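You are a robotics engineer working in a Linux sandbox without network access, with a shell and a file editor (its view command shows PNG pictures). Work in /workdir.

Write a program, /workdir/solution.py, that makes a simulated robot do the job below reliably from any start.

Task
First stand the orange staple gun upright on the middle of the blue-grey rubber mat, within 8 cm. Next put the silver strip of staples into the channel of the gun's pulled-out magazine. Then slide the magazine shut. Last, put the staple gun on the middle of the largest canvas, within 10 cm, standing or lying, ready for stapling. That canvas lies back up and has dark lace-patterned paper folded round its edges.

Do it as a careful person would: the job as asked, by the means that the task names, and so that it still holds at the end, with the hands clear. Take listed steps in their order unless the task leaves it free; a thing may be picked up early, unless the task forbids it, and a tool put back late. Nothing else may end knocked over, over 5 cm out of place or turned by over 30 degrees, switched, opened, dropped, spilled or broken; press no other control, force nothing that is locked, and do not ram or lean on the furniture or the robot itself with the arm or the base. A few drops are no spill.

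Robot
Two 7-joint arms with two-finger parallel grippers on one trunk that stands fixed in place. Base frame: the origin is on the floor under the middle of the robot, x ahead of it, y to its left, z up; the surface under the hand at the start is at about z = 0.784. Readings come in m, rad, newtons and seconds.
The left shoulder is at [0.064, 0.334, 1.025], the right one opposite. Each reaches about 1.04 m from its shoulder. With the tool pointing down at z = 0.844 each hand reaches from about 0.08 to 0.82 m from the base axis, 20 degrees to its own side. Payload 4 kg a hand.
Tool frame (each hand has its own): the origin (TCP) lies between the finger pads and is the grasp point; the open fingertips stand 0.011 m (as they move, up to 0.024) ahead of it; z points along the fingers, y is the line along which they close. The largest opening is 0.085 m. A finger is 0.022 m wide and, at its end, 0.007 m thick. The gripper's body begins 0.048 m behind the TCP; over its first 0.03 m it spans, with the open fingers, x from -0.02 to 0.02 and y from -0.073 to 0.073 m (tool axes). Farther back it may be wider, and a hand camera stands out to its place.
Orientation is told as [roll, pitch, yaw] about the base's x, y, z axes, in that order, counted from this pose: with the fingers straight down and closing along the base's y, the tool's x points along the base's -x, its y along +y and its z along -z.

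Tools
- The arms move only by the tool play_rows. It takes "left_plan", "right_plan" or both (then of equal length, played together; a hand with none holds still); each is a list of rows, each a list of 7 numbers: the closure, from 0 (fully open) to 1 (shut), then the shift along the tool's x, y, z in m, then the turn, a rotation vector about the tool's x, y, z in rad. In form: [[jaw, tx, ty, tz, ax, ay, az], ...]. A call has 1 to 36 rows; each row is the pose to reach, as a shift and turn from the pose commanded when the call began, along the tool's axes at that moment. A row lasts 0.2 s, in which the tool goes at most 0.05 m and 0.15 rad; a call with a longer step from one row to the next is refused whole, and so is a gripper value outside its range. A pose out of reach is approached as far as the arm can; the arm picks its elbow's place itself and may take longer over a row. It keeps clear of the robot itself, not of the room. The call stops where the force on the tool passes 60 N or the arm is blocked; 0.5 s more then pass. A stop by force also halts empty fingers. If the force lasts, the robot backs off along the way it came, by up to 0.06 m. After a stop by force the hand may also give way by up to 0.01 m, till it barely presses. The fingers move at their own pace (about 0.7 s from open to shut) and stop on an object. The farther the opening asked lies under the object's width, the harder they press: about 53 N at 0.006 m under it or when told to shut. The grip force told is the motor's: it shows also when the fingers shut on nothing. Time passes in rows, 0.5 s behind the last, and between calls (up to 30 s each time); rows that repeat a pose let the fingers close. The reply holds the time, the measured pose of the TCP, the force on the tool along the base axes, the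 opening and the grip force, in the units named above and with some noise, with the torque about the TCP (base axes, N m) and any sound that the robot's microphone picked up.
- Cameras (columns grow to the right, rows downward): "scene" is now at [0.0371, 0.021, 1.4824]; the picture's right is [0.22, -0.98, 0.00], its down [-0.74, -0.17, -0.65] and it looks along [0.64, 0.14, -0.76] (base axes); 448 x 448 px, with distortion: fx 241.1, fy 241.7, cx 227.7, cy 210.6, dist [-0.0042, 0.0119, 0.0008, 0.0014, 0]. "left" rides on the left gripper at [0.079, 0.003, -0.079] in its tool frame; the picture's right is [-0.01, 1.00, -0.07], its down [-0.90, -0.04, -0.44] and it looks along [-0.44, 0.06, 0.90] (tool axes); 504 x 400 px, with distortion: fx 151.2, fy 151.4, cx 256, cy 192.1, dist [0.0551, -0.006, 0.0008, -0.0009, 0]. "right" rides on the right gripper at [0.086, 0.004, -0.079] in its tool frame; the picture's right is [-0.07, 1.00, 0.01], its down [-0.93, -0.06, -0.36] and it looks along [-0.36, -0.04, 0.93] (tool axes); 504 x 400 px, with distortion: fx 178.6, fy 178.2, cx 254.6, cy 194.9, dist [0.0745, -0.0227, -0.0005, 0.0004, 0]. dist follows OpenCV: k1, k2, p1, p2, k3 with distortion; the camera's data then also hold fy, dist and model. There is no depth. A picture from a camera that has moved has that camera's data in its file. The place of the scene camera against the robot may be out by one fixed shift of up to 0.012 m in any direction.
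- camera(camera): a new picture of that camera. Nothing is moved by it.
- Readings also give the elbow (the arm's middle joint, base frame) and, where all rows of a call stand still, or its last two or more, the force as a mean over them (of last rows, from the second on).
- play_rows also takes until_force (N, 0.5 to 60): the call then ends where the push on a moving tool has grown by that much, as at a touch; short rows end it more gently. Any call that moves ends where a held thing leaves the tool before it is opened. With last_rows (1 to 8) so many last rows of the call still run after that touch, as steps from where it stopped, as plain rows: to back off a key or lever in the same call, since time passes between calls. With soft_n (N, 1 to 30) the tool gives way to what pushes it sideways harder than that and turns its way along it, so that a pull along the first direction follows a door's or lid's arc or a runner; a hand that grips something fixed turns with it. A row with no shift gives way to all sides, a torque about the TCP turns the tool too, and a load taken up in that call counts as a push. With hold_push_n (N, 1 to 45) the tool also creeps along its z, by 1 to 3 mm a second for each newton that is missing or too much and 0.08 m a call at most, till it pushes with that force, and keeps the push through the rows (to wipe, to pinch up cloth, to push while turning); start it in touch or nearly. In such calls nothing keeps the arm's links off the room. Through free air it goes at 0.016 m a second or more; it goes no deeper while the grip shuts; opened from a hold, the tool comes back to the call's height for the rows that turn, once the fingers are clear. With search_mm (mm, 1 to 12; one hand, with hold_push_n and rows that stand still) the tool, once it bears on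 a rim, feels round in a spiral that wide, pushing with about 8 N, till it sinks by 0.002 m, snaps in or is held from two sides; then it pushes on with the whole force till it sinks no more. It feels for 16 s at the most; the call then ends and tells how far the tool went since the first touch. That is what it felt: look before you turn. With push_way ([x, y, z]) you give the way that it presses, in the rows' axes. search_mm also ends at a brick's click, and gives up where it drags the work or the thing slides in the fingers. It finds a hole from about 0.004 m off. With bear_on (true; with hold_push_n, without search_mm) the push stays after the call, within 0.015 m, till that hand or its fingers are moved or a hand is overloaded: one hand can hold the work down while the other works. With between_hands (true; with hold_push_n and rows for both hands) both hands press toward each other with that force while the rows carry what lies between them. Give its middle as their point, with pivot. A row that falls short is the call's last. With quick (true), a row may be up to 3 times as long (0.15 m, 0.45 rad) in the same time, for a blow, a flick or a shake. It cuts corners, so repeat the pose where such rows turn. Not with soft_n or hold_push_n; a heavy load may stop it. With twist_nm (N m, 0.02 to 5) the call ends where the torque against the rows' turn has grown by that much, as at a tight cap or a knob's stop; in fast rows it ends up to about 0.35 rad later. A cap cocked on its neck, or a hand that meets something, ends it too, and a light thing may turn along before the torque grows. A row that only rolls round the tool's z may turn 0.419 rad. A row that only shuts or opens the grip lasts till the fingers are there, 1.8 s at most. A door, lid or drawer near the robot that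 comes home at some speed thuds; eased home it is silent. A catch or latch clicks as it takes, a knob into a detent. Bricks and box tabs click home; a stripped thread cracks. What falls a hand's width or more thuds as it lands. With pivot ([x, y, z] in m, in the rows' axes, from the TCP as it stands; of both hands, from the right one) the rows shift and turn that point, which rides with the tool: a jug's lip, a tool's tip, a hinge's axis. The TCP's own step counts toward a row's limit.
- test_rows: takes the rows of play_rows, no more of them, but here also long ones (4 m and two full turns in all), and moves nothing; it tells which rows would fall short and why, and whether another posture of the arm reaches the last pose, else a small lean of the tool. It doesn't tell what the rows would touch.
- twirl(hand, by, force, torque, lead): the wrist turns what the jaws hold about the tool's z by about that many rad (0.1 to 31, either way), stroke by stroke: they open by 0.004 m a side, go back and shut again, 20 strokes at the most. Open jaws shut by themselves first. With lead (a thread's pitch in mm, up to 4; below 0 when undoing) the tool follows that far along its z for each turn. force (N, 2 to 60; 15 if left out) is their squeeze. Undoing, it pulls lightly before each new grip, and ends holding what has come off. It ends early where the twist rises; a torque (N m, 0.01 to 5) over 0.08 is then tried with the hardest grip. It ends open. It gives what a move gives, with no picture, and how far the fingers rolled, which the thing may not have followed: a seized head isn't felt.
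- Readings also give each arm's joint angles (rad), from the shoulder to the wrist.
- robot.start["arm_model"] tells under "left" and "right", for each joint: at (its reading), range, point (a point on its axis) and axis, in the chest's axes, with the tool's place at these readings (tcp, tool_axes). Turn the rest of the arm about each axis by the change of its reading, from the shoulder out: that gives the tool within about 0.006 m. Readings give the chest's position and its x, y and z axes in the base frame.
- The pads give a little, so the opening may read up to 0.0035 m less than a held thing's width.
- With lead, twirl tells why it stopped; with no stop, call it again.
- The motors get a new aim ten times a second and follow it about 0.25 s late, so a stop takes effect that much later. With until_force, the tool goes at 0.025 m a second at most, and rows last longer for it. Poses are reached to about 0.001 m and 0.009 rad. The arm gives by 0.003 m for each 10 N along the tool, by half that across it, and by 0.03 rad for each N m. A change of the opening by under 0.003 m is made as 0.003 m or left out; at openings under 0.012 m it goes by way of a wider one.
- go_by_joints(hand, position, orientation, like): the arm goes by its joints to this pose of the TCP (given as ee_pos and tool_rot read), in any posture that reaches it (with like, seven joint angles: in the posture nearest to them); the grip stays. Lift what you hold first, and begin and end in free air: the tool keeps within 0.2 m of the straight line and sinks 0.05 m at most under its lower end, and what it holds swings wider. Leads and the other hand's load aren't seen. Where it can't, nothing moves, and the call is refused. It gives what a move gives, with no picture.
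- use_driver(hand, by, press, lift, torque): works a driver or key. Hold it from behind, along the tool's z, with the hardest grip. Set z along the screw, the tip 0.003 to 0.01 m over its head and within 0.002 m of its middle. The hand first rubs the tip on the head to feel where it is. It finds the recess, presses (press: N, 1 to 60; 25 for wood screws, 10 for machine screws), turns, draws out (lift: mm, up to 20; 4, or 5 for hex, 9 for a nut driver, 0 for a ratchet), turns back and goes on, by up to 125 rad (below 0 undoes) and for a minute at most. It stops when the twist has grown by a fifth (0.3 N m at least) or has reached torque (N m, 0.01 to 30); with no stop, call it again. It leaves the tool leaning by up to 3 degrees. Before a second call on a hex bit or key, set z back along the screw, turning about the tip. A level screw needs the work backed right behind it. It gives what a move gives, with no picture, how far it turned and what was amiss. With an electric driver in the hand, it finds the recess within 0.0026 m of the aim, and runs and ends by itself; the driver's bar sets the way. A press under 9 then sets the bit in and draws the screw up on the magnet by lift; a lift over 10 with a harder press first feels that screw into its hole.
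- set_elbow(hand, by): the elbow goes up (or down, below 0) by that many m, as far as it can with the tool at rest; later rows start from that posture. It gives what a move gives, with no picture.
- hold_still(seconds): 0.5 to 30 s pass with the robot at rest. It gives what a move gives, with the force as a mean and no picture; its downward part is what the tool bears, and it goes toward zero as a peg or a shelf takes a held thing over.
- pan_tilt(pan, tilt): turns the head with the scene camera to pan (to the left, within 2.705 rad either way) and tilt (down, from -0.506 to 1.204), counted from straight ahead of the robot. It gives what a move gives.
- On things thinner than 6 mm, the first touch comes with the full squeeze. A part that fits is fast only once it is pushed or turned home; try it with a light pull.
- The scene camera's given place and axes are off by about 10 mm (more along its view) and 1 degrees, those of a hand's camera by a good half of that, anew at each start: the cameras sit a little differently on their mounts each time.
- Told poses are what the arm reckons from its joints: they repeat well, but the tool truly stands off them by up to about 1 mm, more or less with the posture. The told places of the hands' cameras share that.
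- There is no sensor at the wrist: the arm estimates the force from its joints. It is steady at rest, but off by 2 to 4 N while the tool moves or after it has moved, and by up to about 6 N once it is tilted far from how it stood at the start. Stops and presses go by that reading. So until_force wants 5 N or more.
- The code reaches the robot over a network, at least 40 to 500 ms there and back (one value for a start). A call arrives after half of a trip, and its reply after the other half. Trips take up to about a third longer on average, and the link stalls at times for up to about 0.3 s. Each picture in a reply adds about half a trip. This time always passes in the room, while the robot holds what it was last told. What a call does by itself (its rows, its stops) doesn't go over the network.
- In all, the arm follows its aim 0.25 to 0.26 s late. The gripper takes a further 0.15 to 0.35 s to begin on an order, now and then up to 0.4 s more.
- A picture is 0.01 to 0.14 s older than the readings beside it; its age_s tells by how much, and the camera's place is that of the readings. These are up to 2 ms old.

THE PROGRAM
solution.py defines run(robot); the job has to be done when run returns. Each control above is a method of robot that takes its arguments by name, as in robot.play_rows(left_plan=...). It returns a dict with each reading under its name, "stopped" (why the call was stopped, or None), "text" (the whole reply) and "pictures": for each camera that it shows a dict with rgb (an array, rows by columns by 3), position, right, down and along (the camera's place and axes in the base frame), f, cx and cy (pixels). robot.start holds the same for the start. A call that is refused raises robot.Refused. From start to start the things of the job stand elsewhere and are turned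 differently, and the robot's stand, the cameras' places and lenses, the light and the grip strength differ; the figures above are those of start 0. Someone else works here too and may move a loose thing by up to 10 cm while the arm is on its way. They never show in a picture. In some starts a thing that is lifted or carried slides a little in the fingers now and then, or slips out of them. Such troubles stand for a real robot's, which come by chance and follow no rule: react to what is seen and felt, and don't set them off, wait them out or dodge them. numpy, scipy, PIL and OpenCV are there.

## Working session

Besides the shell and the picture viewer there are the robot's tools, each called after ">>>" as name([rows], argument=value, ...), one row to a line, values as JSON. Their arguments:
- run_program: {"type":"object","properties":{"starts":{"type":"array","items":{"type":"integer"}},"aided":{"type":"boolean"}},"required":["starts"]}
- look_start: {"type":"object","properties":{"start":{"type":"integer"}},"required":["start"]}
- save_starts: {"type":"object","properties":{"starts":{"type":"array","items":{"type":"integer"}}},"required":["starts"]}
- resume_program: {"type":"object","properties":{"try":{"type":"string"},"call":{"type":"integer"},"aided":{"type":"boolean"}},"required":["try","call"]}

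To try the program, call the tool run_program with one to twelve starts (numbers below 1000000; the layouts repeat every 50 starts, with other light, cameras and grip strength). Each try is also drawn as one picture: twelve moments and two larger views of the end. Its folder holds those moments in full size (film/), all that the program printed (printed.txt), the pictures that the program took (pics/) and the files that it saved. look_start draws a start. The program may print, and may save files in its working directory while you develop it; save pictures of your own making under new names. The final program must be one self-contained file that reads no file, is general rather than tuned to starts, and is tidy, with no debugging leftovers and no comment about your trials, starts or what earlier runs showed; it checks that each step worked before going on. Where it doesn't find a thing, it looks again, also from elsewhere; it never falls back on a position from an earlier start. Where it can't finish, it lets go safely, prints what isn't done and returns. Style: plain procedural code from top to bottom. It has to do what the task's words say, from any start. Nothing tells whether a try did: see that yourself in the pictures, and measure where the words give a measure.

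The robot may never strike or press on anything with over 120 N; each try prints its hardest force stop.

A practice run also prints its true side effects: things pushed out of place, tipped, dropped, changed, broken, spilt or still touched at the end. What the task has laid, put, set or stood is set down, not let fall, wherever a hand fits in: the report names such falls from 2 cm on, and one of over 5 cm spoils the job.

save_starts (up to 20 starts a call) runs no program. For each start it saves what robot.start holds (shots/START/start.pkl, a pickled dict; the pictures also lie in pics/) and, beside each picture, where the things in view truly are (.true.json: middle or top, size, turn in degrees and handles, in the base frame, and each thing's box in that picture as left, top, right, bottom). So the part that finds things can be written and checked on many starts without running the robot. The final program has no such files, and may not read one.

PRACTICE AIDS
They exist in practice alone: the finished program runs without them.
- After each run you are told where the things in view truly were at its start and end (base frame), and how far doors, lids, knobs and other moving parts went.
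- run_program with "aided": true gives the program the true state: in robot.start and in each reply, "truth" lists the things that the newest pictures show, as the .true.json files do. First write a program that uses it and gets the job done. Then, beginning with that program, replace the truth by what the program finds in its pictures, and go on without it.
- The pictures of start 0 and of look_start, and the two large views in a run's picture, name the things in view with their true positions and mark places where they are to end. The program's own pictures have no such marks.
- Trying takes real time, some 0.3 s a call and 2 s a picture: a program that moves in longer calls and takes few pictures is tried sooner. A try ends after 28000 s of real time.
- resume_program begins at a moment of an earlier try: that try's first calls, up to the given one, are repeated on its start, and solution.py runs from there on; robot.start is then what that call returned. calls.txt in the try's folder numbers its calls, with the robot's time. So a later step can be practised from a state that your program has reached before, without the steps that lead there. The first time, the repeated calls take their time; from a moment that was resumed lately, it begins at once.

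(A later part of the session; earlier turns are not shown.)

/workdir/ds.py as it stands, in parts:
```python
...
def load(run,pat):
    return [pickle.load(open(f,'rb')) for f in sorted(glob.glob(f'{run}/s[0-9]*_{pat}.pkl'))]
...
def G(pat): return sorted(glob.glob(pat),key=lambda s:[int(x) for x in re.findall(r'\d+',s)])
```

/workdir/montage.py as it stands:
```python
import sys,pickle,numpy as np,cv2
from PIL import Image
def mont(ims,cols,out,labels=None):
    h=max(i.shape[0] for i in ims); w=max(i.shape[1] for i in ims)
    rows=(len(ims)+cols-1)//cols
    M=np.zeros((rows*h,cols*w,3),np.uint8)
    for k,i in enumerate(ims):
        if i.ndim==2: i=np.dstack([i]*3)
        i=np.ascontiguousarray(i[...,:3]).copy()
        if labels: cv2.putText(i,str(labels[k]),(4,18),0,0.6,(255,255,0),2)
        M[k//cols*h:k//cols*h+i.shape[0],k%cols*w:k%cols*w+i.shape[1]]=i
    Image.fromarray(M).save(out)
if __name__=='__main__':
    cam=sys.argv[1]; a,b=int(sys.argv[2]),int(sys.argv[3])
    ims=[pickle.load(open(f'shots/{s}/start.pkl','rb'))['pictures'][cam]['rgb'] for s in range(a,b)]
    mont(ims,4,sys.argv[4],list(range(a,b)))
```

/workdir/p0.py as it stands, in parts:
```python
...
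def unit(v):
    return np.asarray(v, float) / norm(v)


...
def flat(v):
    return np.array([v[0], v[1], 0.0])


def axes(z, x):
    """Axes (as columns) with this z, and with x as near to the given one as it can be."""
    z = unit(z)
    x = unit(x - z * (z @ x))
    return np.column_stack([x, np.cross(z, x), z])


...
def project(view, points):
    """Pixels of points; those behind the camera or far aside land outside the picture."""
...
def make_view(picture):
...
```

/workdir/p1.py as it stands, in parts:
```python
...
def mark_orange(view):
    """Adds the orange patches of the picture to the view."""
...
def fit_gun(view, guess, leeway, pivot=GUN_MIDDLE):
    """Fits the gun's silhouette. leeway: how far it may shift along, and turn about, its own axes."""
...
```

>>> run_program(starts=[40,41,42,43,44,45,46,47,48,49])

```text
start 40: the program ran to its end; ended at 369 s after 187 calls; force stops 0; side effects: none; picture: runs/066_start40/film.png
truly, at the start (base frame, m): staple gun middle [0.533, -0.222, 0.799], turned -156.0 degrees; iron rest top [0.419, 0.082, 0.791], turned 72.0 degrees; strip of staples middle [0.613, 0.275, 0.789], turned 109.0 degrees; staple channel top [0.468, -0.079, 0.799], turned -156.0 degrees; staple magazine middle [0.472, -0.062, 0.799], slid to 0.095 (shut 0.0, open 0.095); large canvas middle [0.782, 0.074, 0.794], turned 0.0 degrees; silicone iron rest middle [0.419, 0.082, 0.788], turned 72.0 degrees; staple gun lever middle [0.609, -0.211, 0.799], turned to -0.0 degrees (shut 0.0, open 27.0)
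truly, at the end (base frame, m): staple gun middle [0.751, 0.077, 0.846], turned -44.0 degrees; iron rest top [0.419, 0.082, 0.791], turned 72.0 degrees; strip of staples middle [15.505, -29.979, -99.991], turned -179.0 degrees; staple channel top [0.787, 0.114, 0.79], turned -44.0 degrees; staple magazine middle [0.798, 0.127, 0.794], slid to 0.0 (shut 0.0, open 0.095); large canvas middle [0.782, 0.074, 0.794], turned 0.0 degrees; staple lifter middle [0.599, 0.499, 0.796], turned -3.0 degrees; staple box middle [0.539, 0.593, 0.795], turned -105.0 degrees; pine offcut middle [0.482, 0.745, 0.795], turned -9.0 degrees; sanding block middle [0.535, 0.835, 0.8], turned -2.0 degrees; pencil middle [0.715, 0.539, 0.789], turned -9.0 degrees
truly, parts that move: staple magazine slides from 0 (shut) to 95 (open) mm: 95 at the start, -0 to 95 on the way, 0 at the end; staple gun lever turns from 0 (shut) to 27 (open) degrees: -0 at the start, -0 to -0 on the way, -0 at the end

start 41: the program ran to its end; ended at 377 s after 222 calls; force stops 0; side effects: none; picture: runs/066_start41/film.png
truly, at the start (base frame, m): staple gun middle [0.555, -0.216, 0.789], turned 167.0 degrees; iron rest top [0.433, 0.092, 0.78], turned -171.0 degrees; strip of staples middle [0.437, 0.499, 0.778], turned -142.0 degrees; staple channel top [0.493, -0.072, 0.792], turned 167.0 degrees; staple magazine middle [0.497, -0.055, 0.792], slid to 0.0949 (shut 0.0, open 0.095); large canvas middle [0.839, 0.082, 0.783], turned -48.0 degrees; staple gun lever middle [0.631, -0.207, 0.787], turned to -0.0 degrees (shut 0.0, open 27.0); silicone iron rest middle [0.433, 0.092, 0.777], turned -171.0 degrees; staple lifter middle [0.642, 0.495, 0.785], turned -10.0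 degrees; black lace paper middle [0.842, 0.082, 0.779], its own corners [[0.636, 0.078, 0.791], [0.837, -0.128, 0.796], [1.056, 0.072, 0.775], [0.861, 0.284, 0.793]], 87% lying open
truly, at the end (base frame, m): staple gun middle [0.848, 0.074, 0.835], turned -82.0 degrees; iron rest top [0.433, 0.092, 0.78], turned -171.0 degrees; strip of staples middle [14.889, -30.285, -100.002], turned -179.0 degrees; staple magazine middle [0.915, 0.084, 0.783], slid to 0.0 (shut 0.0, open 0.095); large canvas middle [0.839, 0.082, 0.783], turned -48.0 degrees; staple box middle [0.557, 0.592, 0.784], turned -83.0 degrees; staple lifter middle [0.642, 0.495, 0.785], turned -10.0 degrees; pine offcut middle [0.508, 0.734, 0.784], turned -57.0 degrees
truly, parts that move: staple magazine slides from 0 (shut) to 95 (open) mm: 94.9 at the start, 0 to 95 on the way, 0 at the end; staple gun lever turns from 0 (shut) to 27 (open) degrees: -0 at the start, -0 to -0 on the way, -0 at the end

start 42: the program ran to its end; ended at 1558 s after 887 calls; force stops 0; side effects: none; picture: runs/066_start42/film.png
truly, at the start (base frame, m): staple gun middle [0.529, -0.15, 0.786], turned -155.0 degrees; iron rest top [0.321, 0.054, 0.777], turned -164.0 degrees; strip of staples middle [0.34, 0.5, 0.776], turned 143.0 degrees; staple channel top [0.462, -0.009, 0.786], turned -155.0 degrees; staple magazine middle [0.465, 0.008, 0.785], slid to 0.095 (shut 0.0, open 0.095); large canvas middle [0.798, 0.182, 0.78], turned 179.0 degrees; staple gun lever middle [0.605, -0.138, 0.785], turned to -0.0 degrees (shut 0.0, open 27.0); silicone iron rest middle [0.321, 0.054, 0.775], turned -164.0 degrees
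truly, at the end (base frame, m): staple gun middle [0.785, 0.173, 0.832], turned -45.0 degrees; iron rest top [0.32, 0.054, 0.777], turned -164.0 degrees; strip of staples middle [16.009, -29.646, -100.004], turned -170.0 degrees; staple channel top [0.821, 0.209, 0.776], turned -45.0 degrees; staple magazine middle [0.833, 0.221, 0.781], slid to 0.0 (shut 0.0, open 0.095); large canvas middle [0.799, 0.181, 0.78], turned 178.0 degrees; staple lifter middle [0.582, 0.571, 0.783], turned -2.0 degrees; staple box middle [0.526, 0.656, 0.782], turned -77.0 degrees; pine offcut middle [0.485, 0.803, 0.782], turned 44.0 degrees; small canvas middle [0.706, -0.548, 0.78], turned -82.0 degrees; teal dotted cotton middle [0.707, -0.548, 0.772], its own corners [[0.551, -0.432, 0.772], [0.59, -0.7, 0.772], [0.859, -0.663, 0.772], [0.82, -0.395, 0.772]], 100% lying open
truly, parts that move: staple magazine slides from 0 (shut) to 95 (open) mm: 95 at the start, 0 to 95 on the way, 0 at the end; staple gun lever turns from 0 (shut) to 27 (open) degrees: -0 at the start, -0 to -0 on the way, -0 at the end
Setback while standing the gun on the mat: the right hand lost its hold
Setback while standing the gun on the mat: the right hand lost its hold
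Setback while standing the gun on the mat: the right hand fell short
Setback while standing the gun on the mat: the right hand lost its hold
Setback while loading the strip: the left hand lost its hold
Setback while loading the strip: the left hand lost its hold
Setback while loading the strip: the left hand shut on nothing

start 43: the program ran to its end; ended at 348 s after 190 calls; force stops 0; side effects: none; picture: runs/066_start43/film.png
truly, at the start (base frame, m): staple gun middle [0.543, -0.219, 0.784], turned -156.0 degrees; iron rest top [0.45, 0.109, 0.776], turned -66.0 degrees; strip of staples middle [0.473, 0.392, 0.774], turned -2.0 degrees; staple channel top [0.478, -0.076, 0.784], turned -156.0 degrees; staple magazine middle [0.481, -0.059, 0.784], slid to 0.095 (shut 0.0, open 0.095); large canvas middle [0.84, 0.091, 0.779], turned -161.0 degrees; staple gun lever middle [0.619, -0.208, 0.784], turned to -0.0 degrees (shut 0.0, open 27.0); silicone iron rest middle [0.45, 0.109, 0.773], turned -66.0 degrees
truly, at the end (base frame, m): staple gun middle [0.831, 0.084, 0.831], turned -36.0 degrees; iron rest top [0.45, 0.109, 0.776], turned -66.0 degrees; strip of staples middle [15.549, -29.959, -100.006], turned -3.0 degrees; staple channel top [0.861, 0.125, 0.775], turned -36.0 degrees; staple magazine middle [0.871, 0.139, 0.779], slid to 0.0 (shut 0.0, open 0.095); large canvas middle [0.84, 0.092, 0.779], turned -161.0 degrees; staple box middle [0.532, 0.601, 0.78], turned -130.0 degrees; staple lifter middle [0.607, 0.502, 0.781], turned -2.0 degrees; pine offcut middle [0.519, 0.76, 0.78], turned 1.0 degrees; sanding block middle [0.543, 0.839, 0.785], turned -1.0 degrees
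truly, parts that move: staple magazine slides from 0 (shut) to 95 (open) mm: 95 at the start, -0 to 95 on the way, 0 at the end; staple gun lever turns from 0 (shut) to 27 (open) degrees: -0 at the start, -0 to -0 on the way, -0 at the end

start 44: the program ran to its end; ended at 415 s after 226 calls; force stops 0; side effects: none; picture: runs/066_start44/film.png
truly, at the start (base frame, m): staple gun middle [0.47, -0.275, 0.801], turned 161.0 degrees; iron rest top [0.347, -0.008, 0.792], turned -105.0 degrees; strip of staples middle [0.289, 0.407, 0.79], turned 32.0 degrees; staple channel top [0.424, -0.125, 0.804], turned 161.0 degrees; staple magazine middle [0.43, -0.109, 0.804], slid to 0.0949 (shut 0.0, open 0.095); large canvas middle [0.776, -0.027, 0.795], turned 152.0 degrees; staple gun lever middle [0.547, -0.274, 0.799], turned to -0.0 degrees (shut 0.0, open 27.0); silicone iron rest middle [0.347, -0.008, 0.789], turned -105.0 degrees
truly, at the end (base frame, m): staple gun middle [0.756, -0.029, 0.847], turned -72.0 degrees; iron rest top [0.347, -0.008, 0.792], turned -105.0 degrees; strip of staples middle [11.492, -31.709, -99.99], turned 0.0 degrees; staple magazine middle [0.82, -0.007, 0.796], slid to 0.0 (shut 0.0, open 0.095); large canvas middle [0.776, -0.027, 0.795], turned 152.0 degrees; staple box middle [0.559, 0.532, 0.796], turned -48.0 degrees; staple lifter middle [0.627, 0.427, 0.798], turned -6.0 degrees; pine offcut middle [0.575, 0.687, 0.796], turned -19.0 degrees; silicone iron rest middle [0.347, -0.008, 0.789], turned -105.0 degrees; sanding block middle [0.606, 0.773, 0.801], turned -9.0 degrees
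truly, parts that move: staple magazine slides from 0 (shut) to 95 (open) mm: 94.9 at the start, 0 to 94.9 on the way, 0 at the end; staple gun lever turns from 0 (shut) to 27 (open) degrees: -0 at the start, -0 to -0 on the way, -0 at the end

start 45: the program ran to its end; ended at 346 s after 200 calls; force stops 0; side effects: none; picture: runs/066_start45/film.png
truly, at the start (base frame, m): staple gun middle [0.516, -0.209, 0.789], turned 164.0 degrees; iron rest top [0.391, 0.039, 0.78], turned 76.0 degrees; strip of staples middle [0.616, 0.265, 0.778], turned 177.0 degrees; staple channel top [0.46, -0.063, 0.792], turned 164.0 degrees; staple magazine middle [0.465, -0.046, 0.792], slid to 0.0948 (shut 0.0, open 0.095); large canvas middle [0.821, -0.016, 0.783], turned -15.0 degrees; silicone iron rest middle [0.391, 0.039, 0.777], turned 76.0 degrees; staple gun lever middle [0.593, -0.204, 0.787], turned to -0.0 degrees (shut 0.0, open 27.0)
truly, at the end (base frame, m): staple gun middle [0.797, -0.007, 0.835], turned -61.0 degrees; iron rest top [0.391, 0.038, 0.78], turned 76.0 degrees; strip of staples middle [13.527, -30.874, -100.002], turned -170.0 degrees; staple channel top [0.842, 0.018, 0.779], turned -61.0 degrees; staple magazine middle [0.857, 0.026, 0.783], slid to 0.0 (shut 0.0, open 0.095); large canvas middle [0.821, -0.016, 0.783], turned -15.0 degrees; staple box middle [0.557, 0.595, 0.784], turned -110.0 degrees; staple lifter middle [0.625, 0.499, 0.785], turned 0.0 degrees; pine offcut middle [0.549, 0.73, 0.784], turned -42.0 degrees; small canvas middle [0.659, -0.62, 0.783], turned -86.0 degrees; teal dotted cotton middle [0.659, -0.621, 0.775], its own corners [[0.514, -0.492, 0.775], [0.53, -0.762, 0.775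], [0.801, -0.747, 0.775], [0.785, -0.477, 0.775]], 100% lying open; silicone iron rest middle [0.391, 0.038, 0.777], turned 76.0 degrees
truly, parts that move: staple magazine slides from 0 (shut) to 95 (open) mm: 94.8 at the start, 0 to 94.8 on the way, 0 at the end; staple gun lever turns from 0 (shut) to 27 (open) degrees: -0 at the start, -0 to -0 on the way, -0 at the end
Setback while standing the gun on the mat: the gun is no longer where it was seen

start 46: the program ran to its end; ended at 355 s after 214 calls; force stops 0; side effects: none; picture: runs/066_start46/film.png
truly, at the start (base frame, m): staple gun middle [0.519, -0.185, 0.799], turned -156.0 degrees; iron rest top [0.386, 0.174, 0.791], turned -91.0 degrees; strip of staples middle [0.43, 0.293, 0.789], turned -76.0 degrees; staple channel top [0.453, -0.042, 0.799], turned -156.0 degrees; staple magazine middle [0.457, -0.025, 0.799], slid to 0.095 (shut 0.0, open 0.095); large canvas middle [0.914, 0.142, 0.794], turned 106.0 degrees; silicone iron rest middle [0.386, 0.174, 0.788], turned -91.0 degrees; staple gun lever middle [0.595, -0.174, 0.799], turned to -0.0 degrees (shut 0.0, open 27.0)
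truly, at the end (base frame, m): staple gun middle [0.902, 0.139, 0.846], turned -40.0 degrees; iron rest top [0.385, 0.176, 0.791], turned -92.0 degrees; strip of staples middle [15.524, -29.925, -99.991], turned 7.0 degrees; staple channel top [0.935, 0.177, 0.79], turned -40.0 degrees; staple magazine middle [0.946, 0.19, 0.794], slid to 0.0 (shut 0.0, open 0.095); large canvas middle [0.914, 0.142, 0.794], turned 106.0 degrees; staple lifter middle [0.58, 0.532, 0.796], turned -12.0 degrees; staple box middle [0.526, 0.618, 0.795], turned -98.0 degrees; pine offcut middle [0.449, 0.771, 0.795], turned 4.0 degrees; silicone iron rest middle [0.385, 0.176, 0.788], turned -92.0 degrees; small canvas middle [0.689, -0.585, 0.794], turned -82.0 degrees; teal dotted cotton middle [0.69, -0.585, 0.786], its own corners [[0.536, -0.467, 0.786], [0.57, -0.735, 0.786], [0.84, -0.702, 0.786], [0.806, -0.434, 0.786]], 100% lying open
truly, parts that move: staple magazine slides from 0 (shut) to 95 (open) mm: 95 at the start, 0 to 95 on the way, 0 at the end; staple gun lever turns from 0 (shut) to 27 (open) degrees: -0 at the start, -0 to 0.1 on the way, -0 at the end
Setback while standing the gun on the mat: the right hand lost its hold

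start 47: the program ran to its end; ended at 324 s after 191 calls; force stops 0; side effects: none; picture: runs/066_start47/film.png
truly, at the start (base frame, m): staple gun middle [0.512, -0.272, 0.801], turned 152.0 degrees; iron rest top [0.455, -0.046, 0.789], turned -8.0 degrees; strip of staples middle [0.361, 0.126, 0.788], turned -62.0 degrees; staple channel top [0.468, -0.122, 0.81], turned 152.0 degrees; staple magazine middle [0.474, -0.105, 0.81], slid to 0.095 (shut 0.0, open 0.095); large canvas middle [0.817, -0.035, 0.792], turned -122.0 degrees; staple gun lever middle [0.589, -0.272, 0.796], turned to -0.0 degrees (shut 0.0, open 27.0); silicone iron rest middle [0.455, -0.046, 0.787], turned -8.0 degrees; staple lifter middle [0.672, 0.429, 0.795], turned -18.0 degrees
truly, at the end (base frame, m): staple gun middle [0.807, -0.049, 0.845], turned -79.0 degrees; iron rest top [0.455, -0.046, 0.789], turned -8.0 degrees; strip of staples middle [11.127, -31.846, -99.992], turned 1.0 degrees; staple magazine middle [0.873, -0.036, 0.793], slid to 0.0 (shut 0.0, open 0.095); large canvas middle [0.817, -0.035, 0.792], turned -122.0 degrees; silicone iron rest middle [0.455, -0.046, 0.787], turned -8.0 degrees; staple box middle [0.631, 0.535, 0.794], turned -62.0 degrees; staple lifter middle [0.672, 0.429, 0.795], turned -18.0 degrees; pine offcut middle [0.604, 0.67, 0.794], turned 9.0 degrees
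truly, parts that move: staple magazine slides from 0 (shut) to 95 (open) mm: 95 at the start, 0 to 95 on the way, 0 at the end; staple gun lever turns from 0 (shut) to 27 (open) degrees: -0 at the start, -0 to -0 on the way, -0 at the end

start 48: the program ran to its end; ended at 417 s after 190 calls; force stops 0; side effects: none; picture: runs/066_start48/film.png
truly, at the start (base frame, m): staple gun middle [0.578, -0.214, 0.807], turned 159.0 degrees; iron rest top [0.505, 0.0, 0.795], turned -2.0 degrees; strip of staples middle [0.382, 0.24, 0.794], turned -84.0 degrees; staple channel top [0.508, -0.075, 0.817], turned 159.0 degrees; staple magazine middle [0.511, -0.057, 0.817], slid to 0.095 (shut 0.0, open 0.095); large canvas middle [0.768, 0.12, 0.798], turned 12.0 degrees; silicone iron rest middle [0.505, 0.0, 0.793], turned -2.0 degrees; staple gun lever middle [0.654, -0.201, 0.802], turned to -0.0 degrees (shut 0.0, open 27.0)
truly, at the end (base frame, m): staple gun middle [0.772, 0.123, 0.85], turned -32.0 degrees; iron rest top [0.505, 0.0, 0.795], turned -2.0 degrees; strip of staples middle [16.644, -29.394, -99.986], turned 0.0 degrees; staple channel top [0.799, 0.166, 0.794], turned -32.0 degrees; staple magazine middle [0.808, 0.18, 0.799], slid to 0.0 (shut 0.0, open 0.095); large canvas middle [0.768, 0.121, 0.798], turned 12.0 degrees; staple lifter middle [0.612, 0.504, 0.801], turned -7.0 degrees; staple box middle [0.554, 0.586, 0.8], turned -95.0 degrees; pine offcut middle [0.493, 0.74, 0.8], turned -31.0 degrees; silicone iron rest middle [0.505, 0.0, 0.793], turned -2.0 degrees; sanding block middle [0.539, 0.843, 0.805], turned 1.0 degrees
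truly, parts that move: staple magazine slides from 0 (shut) to 95 (open) mm: 95 at the start, -0 to 95 on the way, 0 at the end; staple gun lever turns from 0 (shut) to 27 (open) degrees: -0 at the start, -0 to -0 on the way, -0 at the end

start 49: the program ran to its end; ended at 342 s after 187 calls; force stops 0; side effects: none; picture: runs/066_start49/film.png
truly, at the start (base frame, m): staple gun middle [0.57, -0.179, 0.794], turned -153.0 degrees; iron rest top [0.359, 0.05, 0.785], turned 12.0 degrees; strip of staples middle [0.363, 0.388, 0.784], turned -118.0 degrees; staple channel top [0.498, -0.04, 0.794], turned -153.0 degrees; staple magazine middle [0.5, -0.023, 0.794], slid to 0.095 (shut 0.0, open 0.095); large canvas middle [0.829, 0.121, 0.788], turned 40.0 degrees; silicone iron rest middle [0.359, 0.05, 0.783], turned 12.0 degrees; staple gun lever middle [0.646, -0.164, 0.793], turned to -0.0 degrees (shut 0.0, open 27.0); staple lifter middle [0.594, 0.531, 0.791], turned 2.0 degrees; claw hammer middle [0.676, 0.448, 0.794], turned 16.0 degrees; black lace paper middle [0.829, 0.124, 0.784], its own corners [[0.825, -0.083, 0.797], [1.038, 0.11, 0.802], [0.847, 0.337, 0.78], [0.627, 0.15, 0.799]], 87% lying open
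truly, at the end (base frame, m): staple gun middle [0.827, 0.118, 0.841], turned -78.0 degrees; iron rest top [0.359, 0.05, 0.785], turned 12.0 degrees; strip of staples middle [17.16, -29.066, -99.996], turned 0.0 degrees; staple magazine middle [0.894, 0.132, 0.789], slid to 0.0 (shut 0.0, open 0.095); large canvas middle [0.829, 0.121, 0.788], turned 40.0 degrees; staple lifter middle [0.594, 0.531, 0.791], turned 2.0 degrees; staple box middle [0.514, 0.638, 0.79], turned -40.0 degrees; pine offcut middle [0.514, 0.768, 0.79], turned 13.0 degrees
truly, parts that move: staple magazine slides from 0 (shut) to 95 (open) mm: 95 at the start, -0 to 95 on the way, 0 at the end; staple gun lever turns from 0 (shut) to 27 (open) degrees: -0 at the start, -0 to -0 on the way, -0 at the end
```

```bash
cd /workdir && for d in runs/066_*; do echo "== $d"; cat $d/printed.txt; done
```

```text
== runs/066_start40
== runs/066_start41
== runs/066_start42
Setback while standing the gun on the mat: the right hand lost its hold
Setback while standing the gun on the mat: the right hand lost its hold
Setback while standing the gun on the mat: the right hand fell short
Setback while standing the gun on the mat: the right hand lost its hold
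Setback while loading the strip: the left hand lost its hold
Setback while loading the strip: the left hand lost its hold
Setback while loading the strip: the left hand shut on nothing
== runs/066_start43
== runs/066_start44
== runs/066_start45
Setback while standing the gun on the mat: the gun is no longer where it was seen
== runs/066_start46
Setback while standing the gun on the mat: the right hand lost its hold
== runs/066_start47
== runs/066_start48
== runs/066_start49
```

View /workdir/runs/066_start42/film.png

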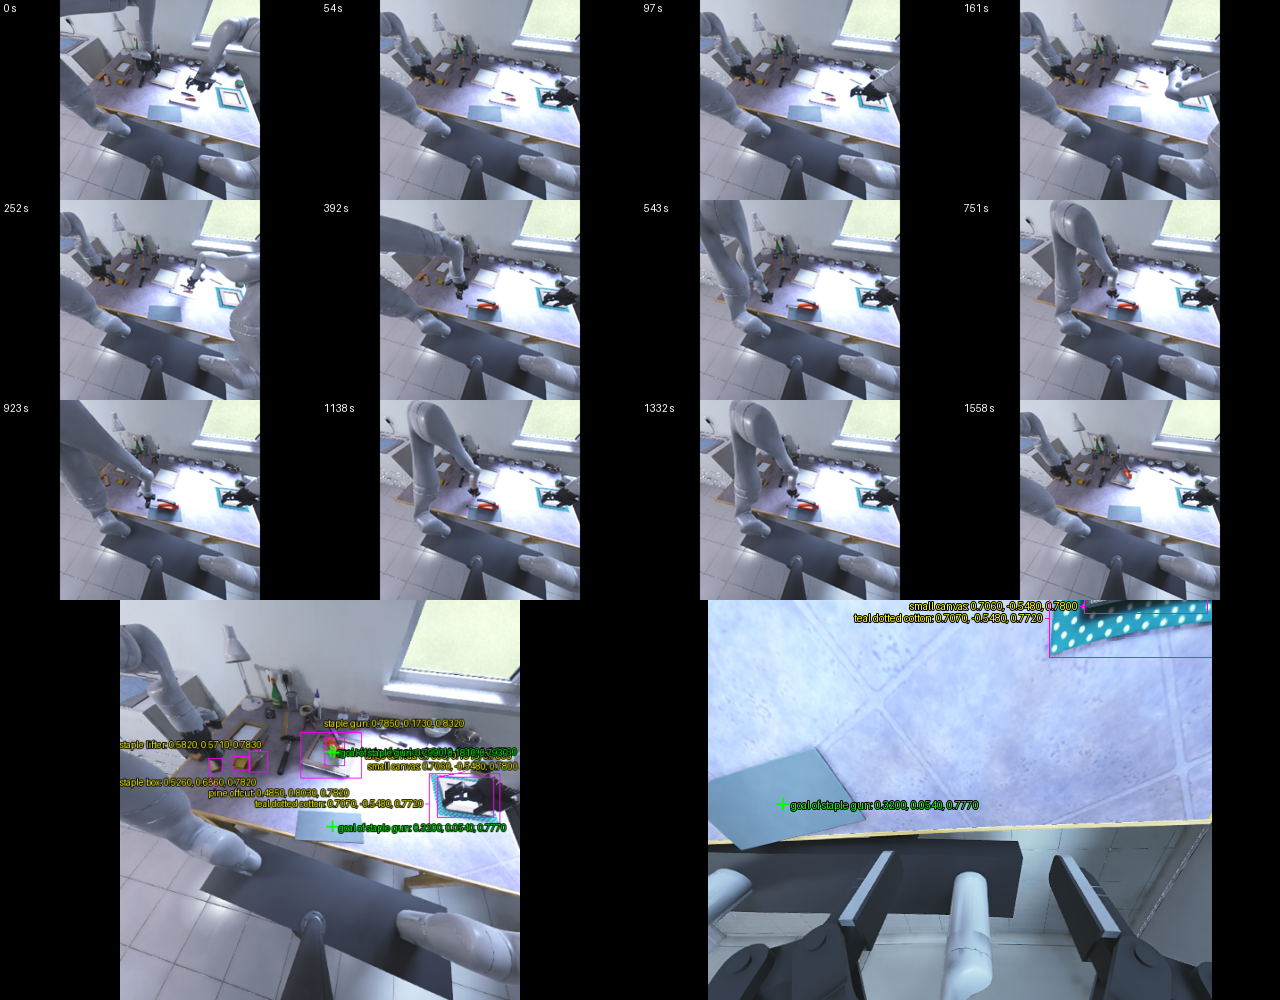

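```bash
cd /workdir && cp solution.py old/v11/solution.py; ls runs/066_start42; ls runs/066_start40/pics | head -8; ls runs/066_start42/pics | wc -l; cat runs/066_start40/pics/$(ls runs/066_start40/pics | grep json | sed -n 5p); sed -n 38,50p runs/066_start42/calls.txt
```

```text
calls.txt
film
film.png
pics
printed.txt
solution.py
000_left.json
000_left.png
000_right.json
000_right.png
000_scene.json
000_scene.png
007_left.json
007_left.png
448
{"position": [0.428, 0.273, 0.9795], "right": [-0.9784, -0.2054, -0.0228], "down": [-0.1923, 0.8647, 0.464], "along": [-0.0756, 0.4584, -0.8855], "f": 192.5, "cx": 252.6, "cy": 212.0, "fy": 192.4, "dist": [0.0638, -0.0226, 0.0009, -0.0026, 0], "model": "radial", "age_s": 0.031}38 79.9 s play_rows
39 85.9 s go_by_joints
40 96.6 s play_rows
41 98.0 s hold_still
42 98.3 s camera
43 103.1 s play_rows
44 104.5 s hold_still
45 104.8 s camera
46 106.1 s play_rows
47 107.5 s hold_still
48 107.8 s camera
49 110.8 s play_rows
50 112.4 s play_rows
```

```bash
cd /workdir && cat > t67.py <<'EOF'
from ds import *
import json,sys
from PIL import Image
def P(f):
    d=json.load(open(f[:-4]+'.json')); d['rgb']=np.array(Image.open(f).convert('RGB')); v=make_view(d); mark_orange(v); return v
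if __name__=='__main__':
    M={40:(0.419,0.082,0.791),41:(0.433,0.092,0.78),42:(0.32,0.054,0.777),43:(0.45,0.109,0.776),44:(0.347,-0.008,0.792),45:(0.391,0.039,0.78),46:(0.385,0.175,0.791),47:(0.455,-0.046,0.789),48:(0.505,0,0.795),49:(0.359,0.05,0.785)}
    ims=[];lab=[]
    for s,m in M.items():
        v=P(G(f'runs/066_start{s}/pics/*_left.png')[-1]); m=np.array(m)
        rear=-unit(flat(v['R'][1])); g=(flat(v['pos'])-0.245*rear+m[2]*Z,axes(Z,rear))
        v['free'][330:]=0
        g,k=fit_gun(v,g,[0.03,0.03,0.001,0.005,0.005,0.1])
        d=norm(flat(g[0]-m)); print(s,round(k,2),'cm from mat middle %.1f'%(100*d))
        im=v['rgb'].copy(); cv2.drawMarker(im,tuple(int(x) for x in project(v,m)),(0,255,0),0,14,2)
        ims.append(im[110:400,130:380]); lab.append('%d: %.1f cm'%(s,100*d))
    mont(ims,5,'v/a.png',lab)
EOF
python3 t67.py
```

```text
40 0.91 cm from mat middle 2.2
41 0.59 cm from mat middle 0.9
42 0.77 cm from mat middle 3.9
43 0.39 cm from mat middle 0.9
44 0.72 cm from mat middle 3.8
45 0.72 cm from mat middle 1.9
46 0.88 cm from mat middle 4.5
47 0.93 cm from mat middle 1.8
48 0.42 cm from mat middle 2.1
49 0.54 cm from mat middle 3.8
```

View /workdir/v/a.png

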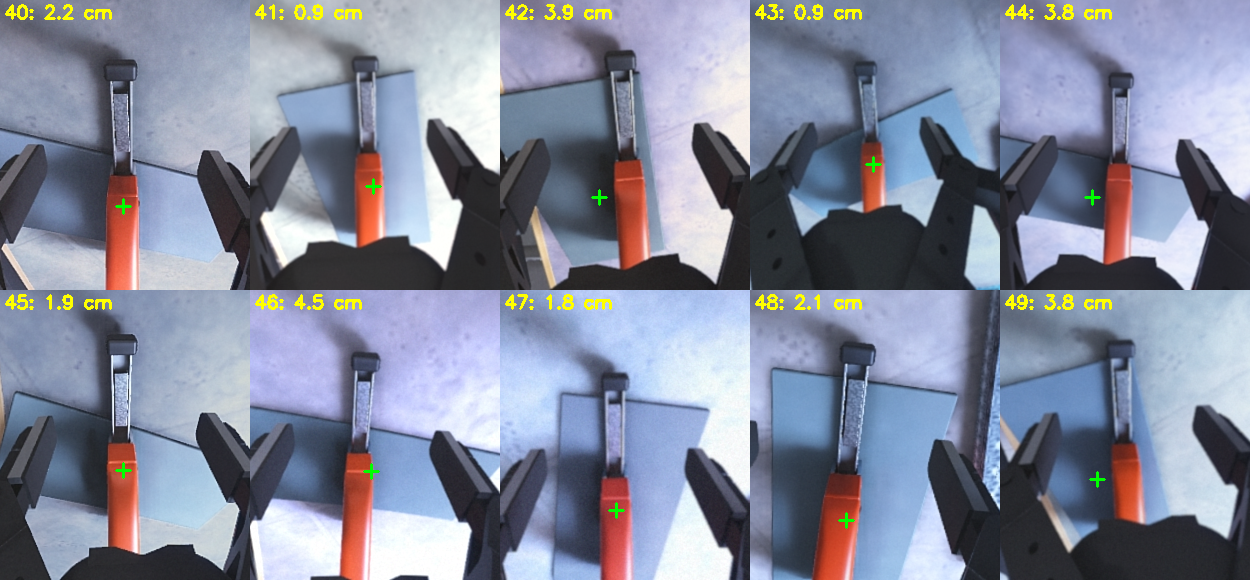

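```bash
cd /workdir && cat > t68.py <<'EOF'
from t67 import *
fs=G('runs/066_start42/pics/*_right.png'); print([os.path.basename(f)[:3] for f in fs])
fs=fs[6:30]
mont([cv2.resize(P(f)['rgb'],None,fx=0.5,fy=0.5,interpolation=cv2.INTER_AREA) for f in fs],6,'v/a.png',[os.path.basename(f)[:3] for f in fs])
EOF
python3 t68.py; awk 'NR>=40 && NR<=150{printf "%s:%s:%s ", $1,$2,substr($4,1,4)}' runs/066_start42/calls.txt
```

```text
['000', '033', '038', '041', '045', '049', '056', '060', '063', '076', '080', '086', '089', '103', '113', '117', '120', '126', '129', '132', '145', '149', '154', '158', '161', '164', '175', '188', '205', '269', '556', '670', '901', '917', '921', '924', '929', '949']
40:96.6:play 41:98.0:hold 42:98.3:came 43:103.1:play 44:104.5:hold 45:104.8:came 46:106.1:play 47:107.5:hold 48:107.8:came 49:110.8:play 50:112.4:play 51:114.1:play 52:115.8:play 53:117.6:play 54:119.0:play 55:124.1:go_b 56:126.2:play 57:127.6:hold 58:128.0:came 59:132.6:play 60:134.0:hold 61:134.4:came 62:137.3:play 63:139.2:play 64:140.8:play 65:142.1:hold 66:142.5:came 67:145.1:play 68:146.4:hold 69:146.8:came 70:149.4:play 71:151.1:play 72:153.0:play 73:154.9:play 74:156.3:play 75:160.6:go_b 76:166.0:go_b 77:169.6:go_b 78:172.2:play 79:173.6:hold 80:173.9:came 81:180.0:play 82:181.1:play 83:182.2:play 84:184.1:play 85:189.5:go_b 86:192.3:play 87:193.7:hold 88:194.1:came 89:198.9:play 90:200.3:hold 91:200.7:came 92:202.4:play 93:203.8:hold 94:204.2:came 95:207.3:play 96:209.2:play 97:210.7:play 98:212.2:hold 99:212.6:came 100:215.6:play 101:217.1:hold 102:217.5:came 103:218.8:play 104:220.2:hold 105:220.6:came 106:222.7:play 107:224.3:play 108:226.0:play 109:227.3:play 110:229.1:play 111:234.2:go_b 112:239.5:go_b 113:243.1:go_b 114:245.8:play 115:247.3:hold 116:247.7:came 117:252.4:play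 118:253.8:hold 119:254.3:came 120:257.3:play 121:259.0:play 122:261.2:play 123:262.6:hold 124:262.9:came 125:266.3:play 126:267.8:hold 127:268.2:came 128:271.5:play 129:272.8:hold 130:273.3:came 131:277.4:play 132:278.8:hold 133:279.2:came 134:283.7:play 135:285.1:play 136:287.4:play 137:288.9:play 138:290.5:play 139:292.1:play 140:293.7:play 141:295.2:play 142:296.6:hold 143:297.0:came 144:298.3:play 145:299.4:play 146:300.7:play 147:302.2:play 148:303.5:play 149:307.6:go_b 150:312.9:go_b 
```

View /workdir/v/a.png

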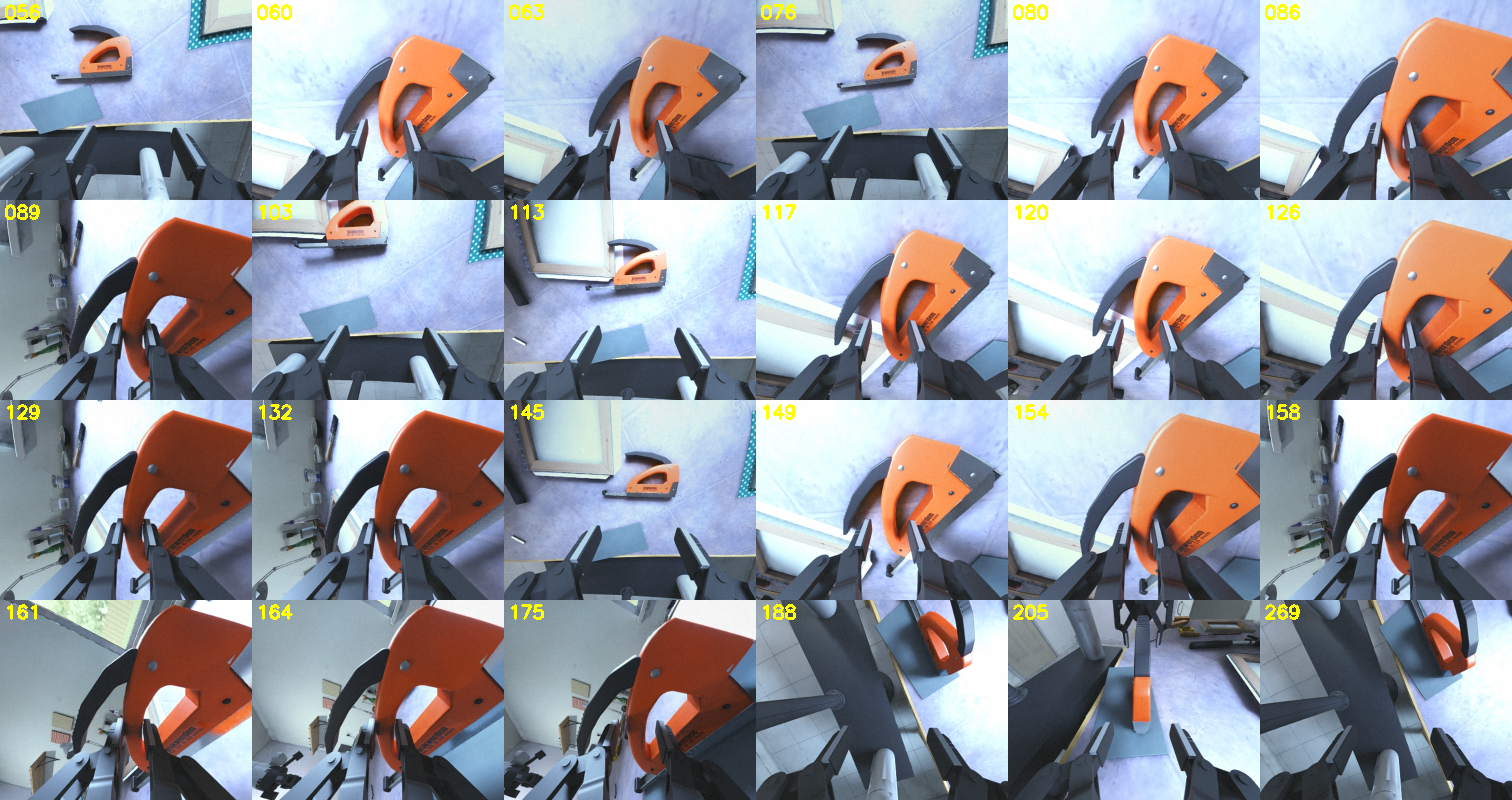

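```bash
cd /workdir && cat > t68.py <<'EOF'
from t67 import *
fs=G('runs/066_start42/pics/*_left.png'); n=[int(os.path.basename(f)[:3]) for f in fs]
fs=[f for f,k in zip(fs,n) if k+1 not in n and k>225]
print(len(fs))
print(' '.join('%s(%.2f,%.2f,%.2f)'%(os.path.basename(f)[:3],*P(f)['pos']) for f in fs))
mont([cv2.resize(P(f)['rgb'][40:340,92:412],None,fx=0.56,fy=0.56,interpolation=cv2.INTER_AREA) for f in fs],9,'v/a.png',[os.path.basename(f)[:3] for f in fs])
EOF
python3 t68.py
```

```text
47
227(0.32,0.33,1.05) 233(0.32,0.29,0.93) 241(0.39,0.56,0.97) 248(0.39,0.56,0.90) 275(0.32,0.33,1.05) 281(0.32,0.29,0.93) 289(0.35,0.46,0.97) 297(0.34,0.39,1.06) 303(0.35,0.38,1.06) 309(0.33,0.36,1.06) 317(0.36,0.49,0.97) 323(0.36,0.49,0.90) 364(0.52,0.20,0.97) 371(0.53,0.21,0.90) 400(0.53,0.21,0.97) 406(0.52,0.21,0.90) 447(0.53,0.21,0.97) 453(0.52,0.21,0.90) 493(0.53,0.20,0.97) 499(0.52,0.21,0.90) 527(0.52,0.21,0.97) 533(0.52,0.21,0.90) 561(0.32,0.33,1.05) 567(0.32,0.29,0.93) 576(0.38,0.36,0.97) 583(0.36,0.30,1.06) 589(0.37,0.28,1.06) 595(0.35,0.27,1.06) 602(0.30,0.38,0.97) 609(0.30,0.38,0.90) 631(0.30,0.38,0.97) 637(0.31,0.38,0.90) 676(0.32,0.33,1.05) 682(0.33,0.29,0.93) 690(0.53,0.21,0.97) 696(0.54,0.22,0.90) 722(0.54,0.22,0.97) 728(0.54,0.22,0.90) 771(0.53,0.20,0.97) 777(0.52,0.20,0.90) 816(0.53,0.21,0.97) 822(0.52,0.21,0.90) 854(0.52,0.21,0.97) 860(0.52,0.21,0.90) 876(0.33,0.27,0.91) 890(0.32,0.33,1.05) 896(0.32,0.29,0.93)
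```

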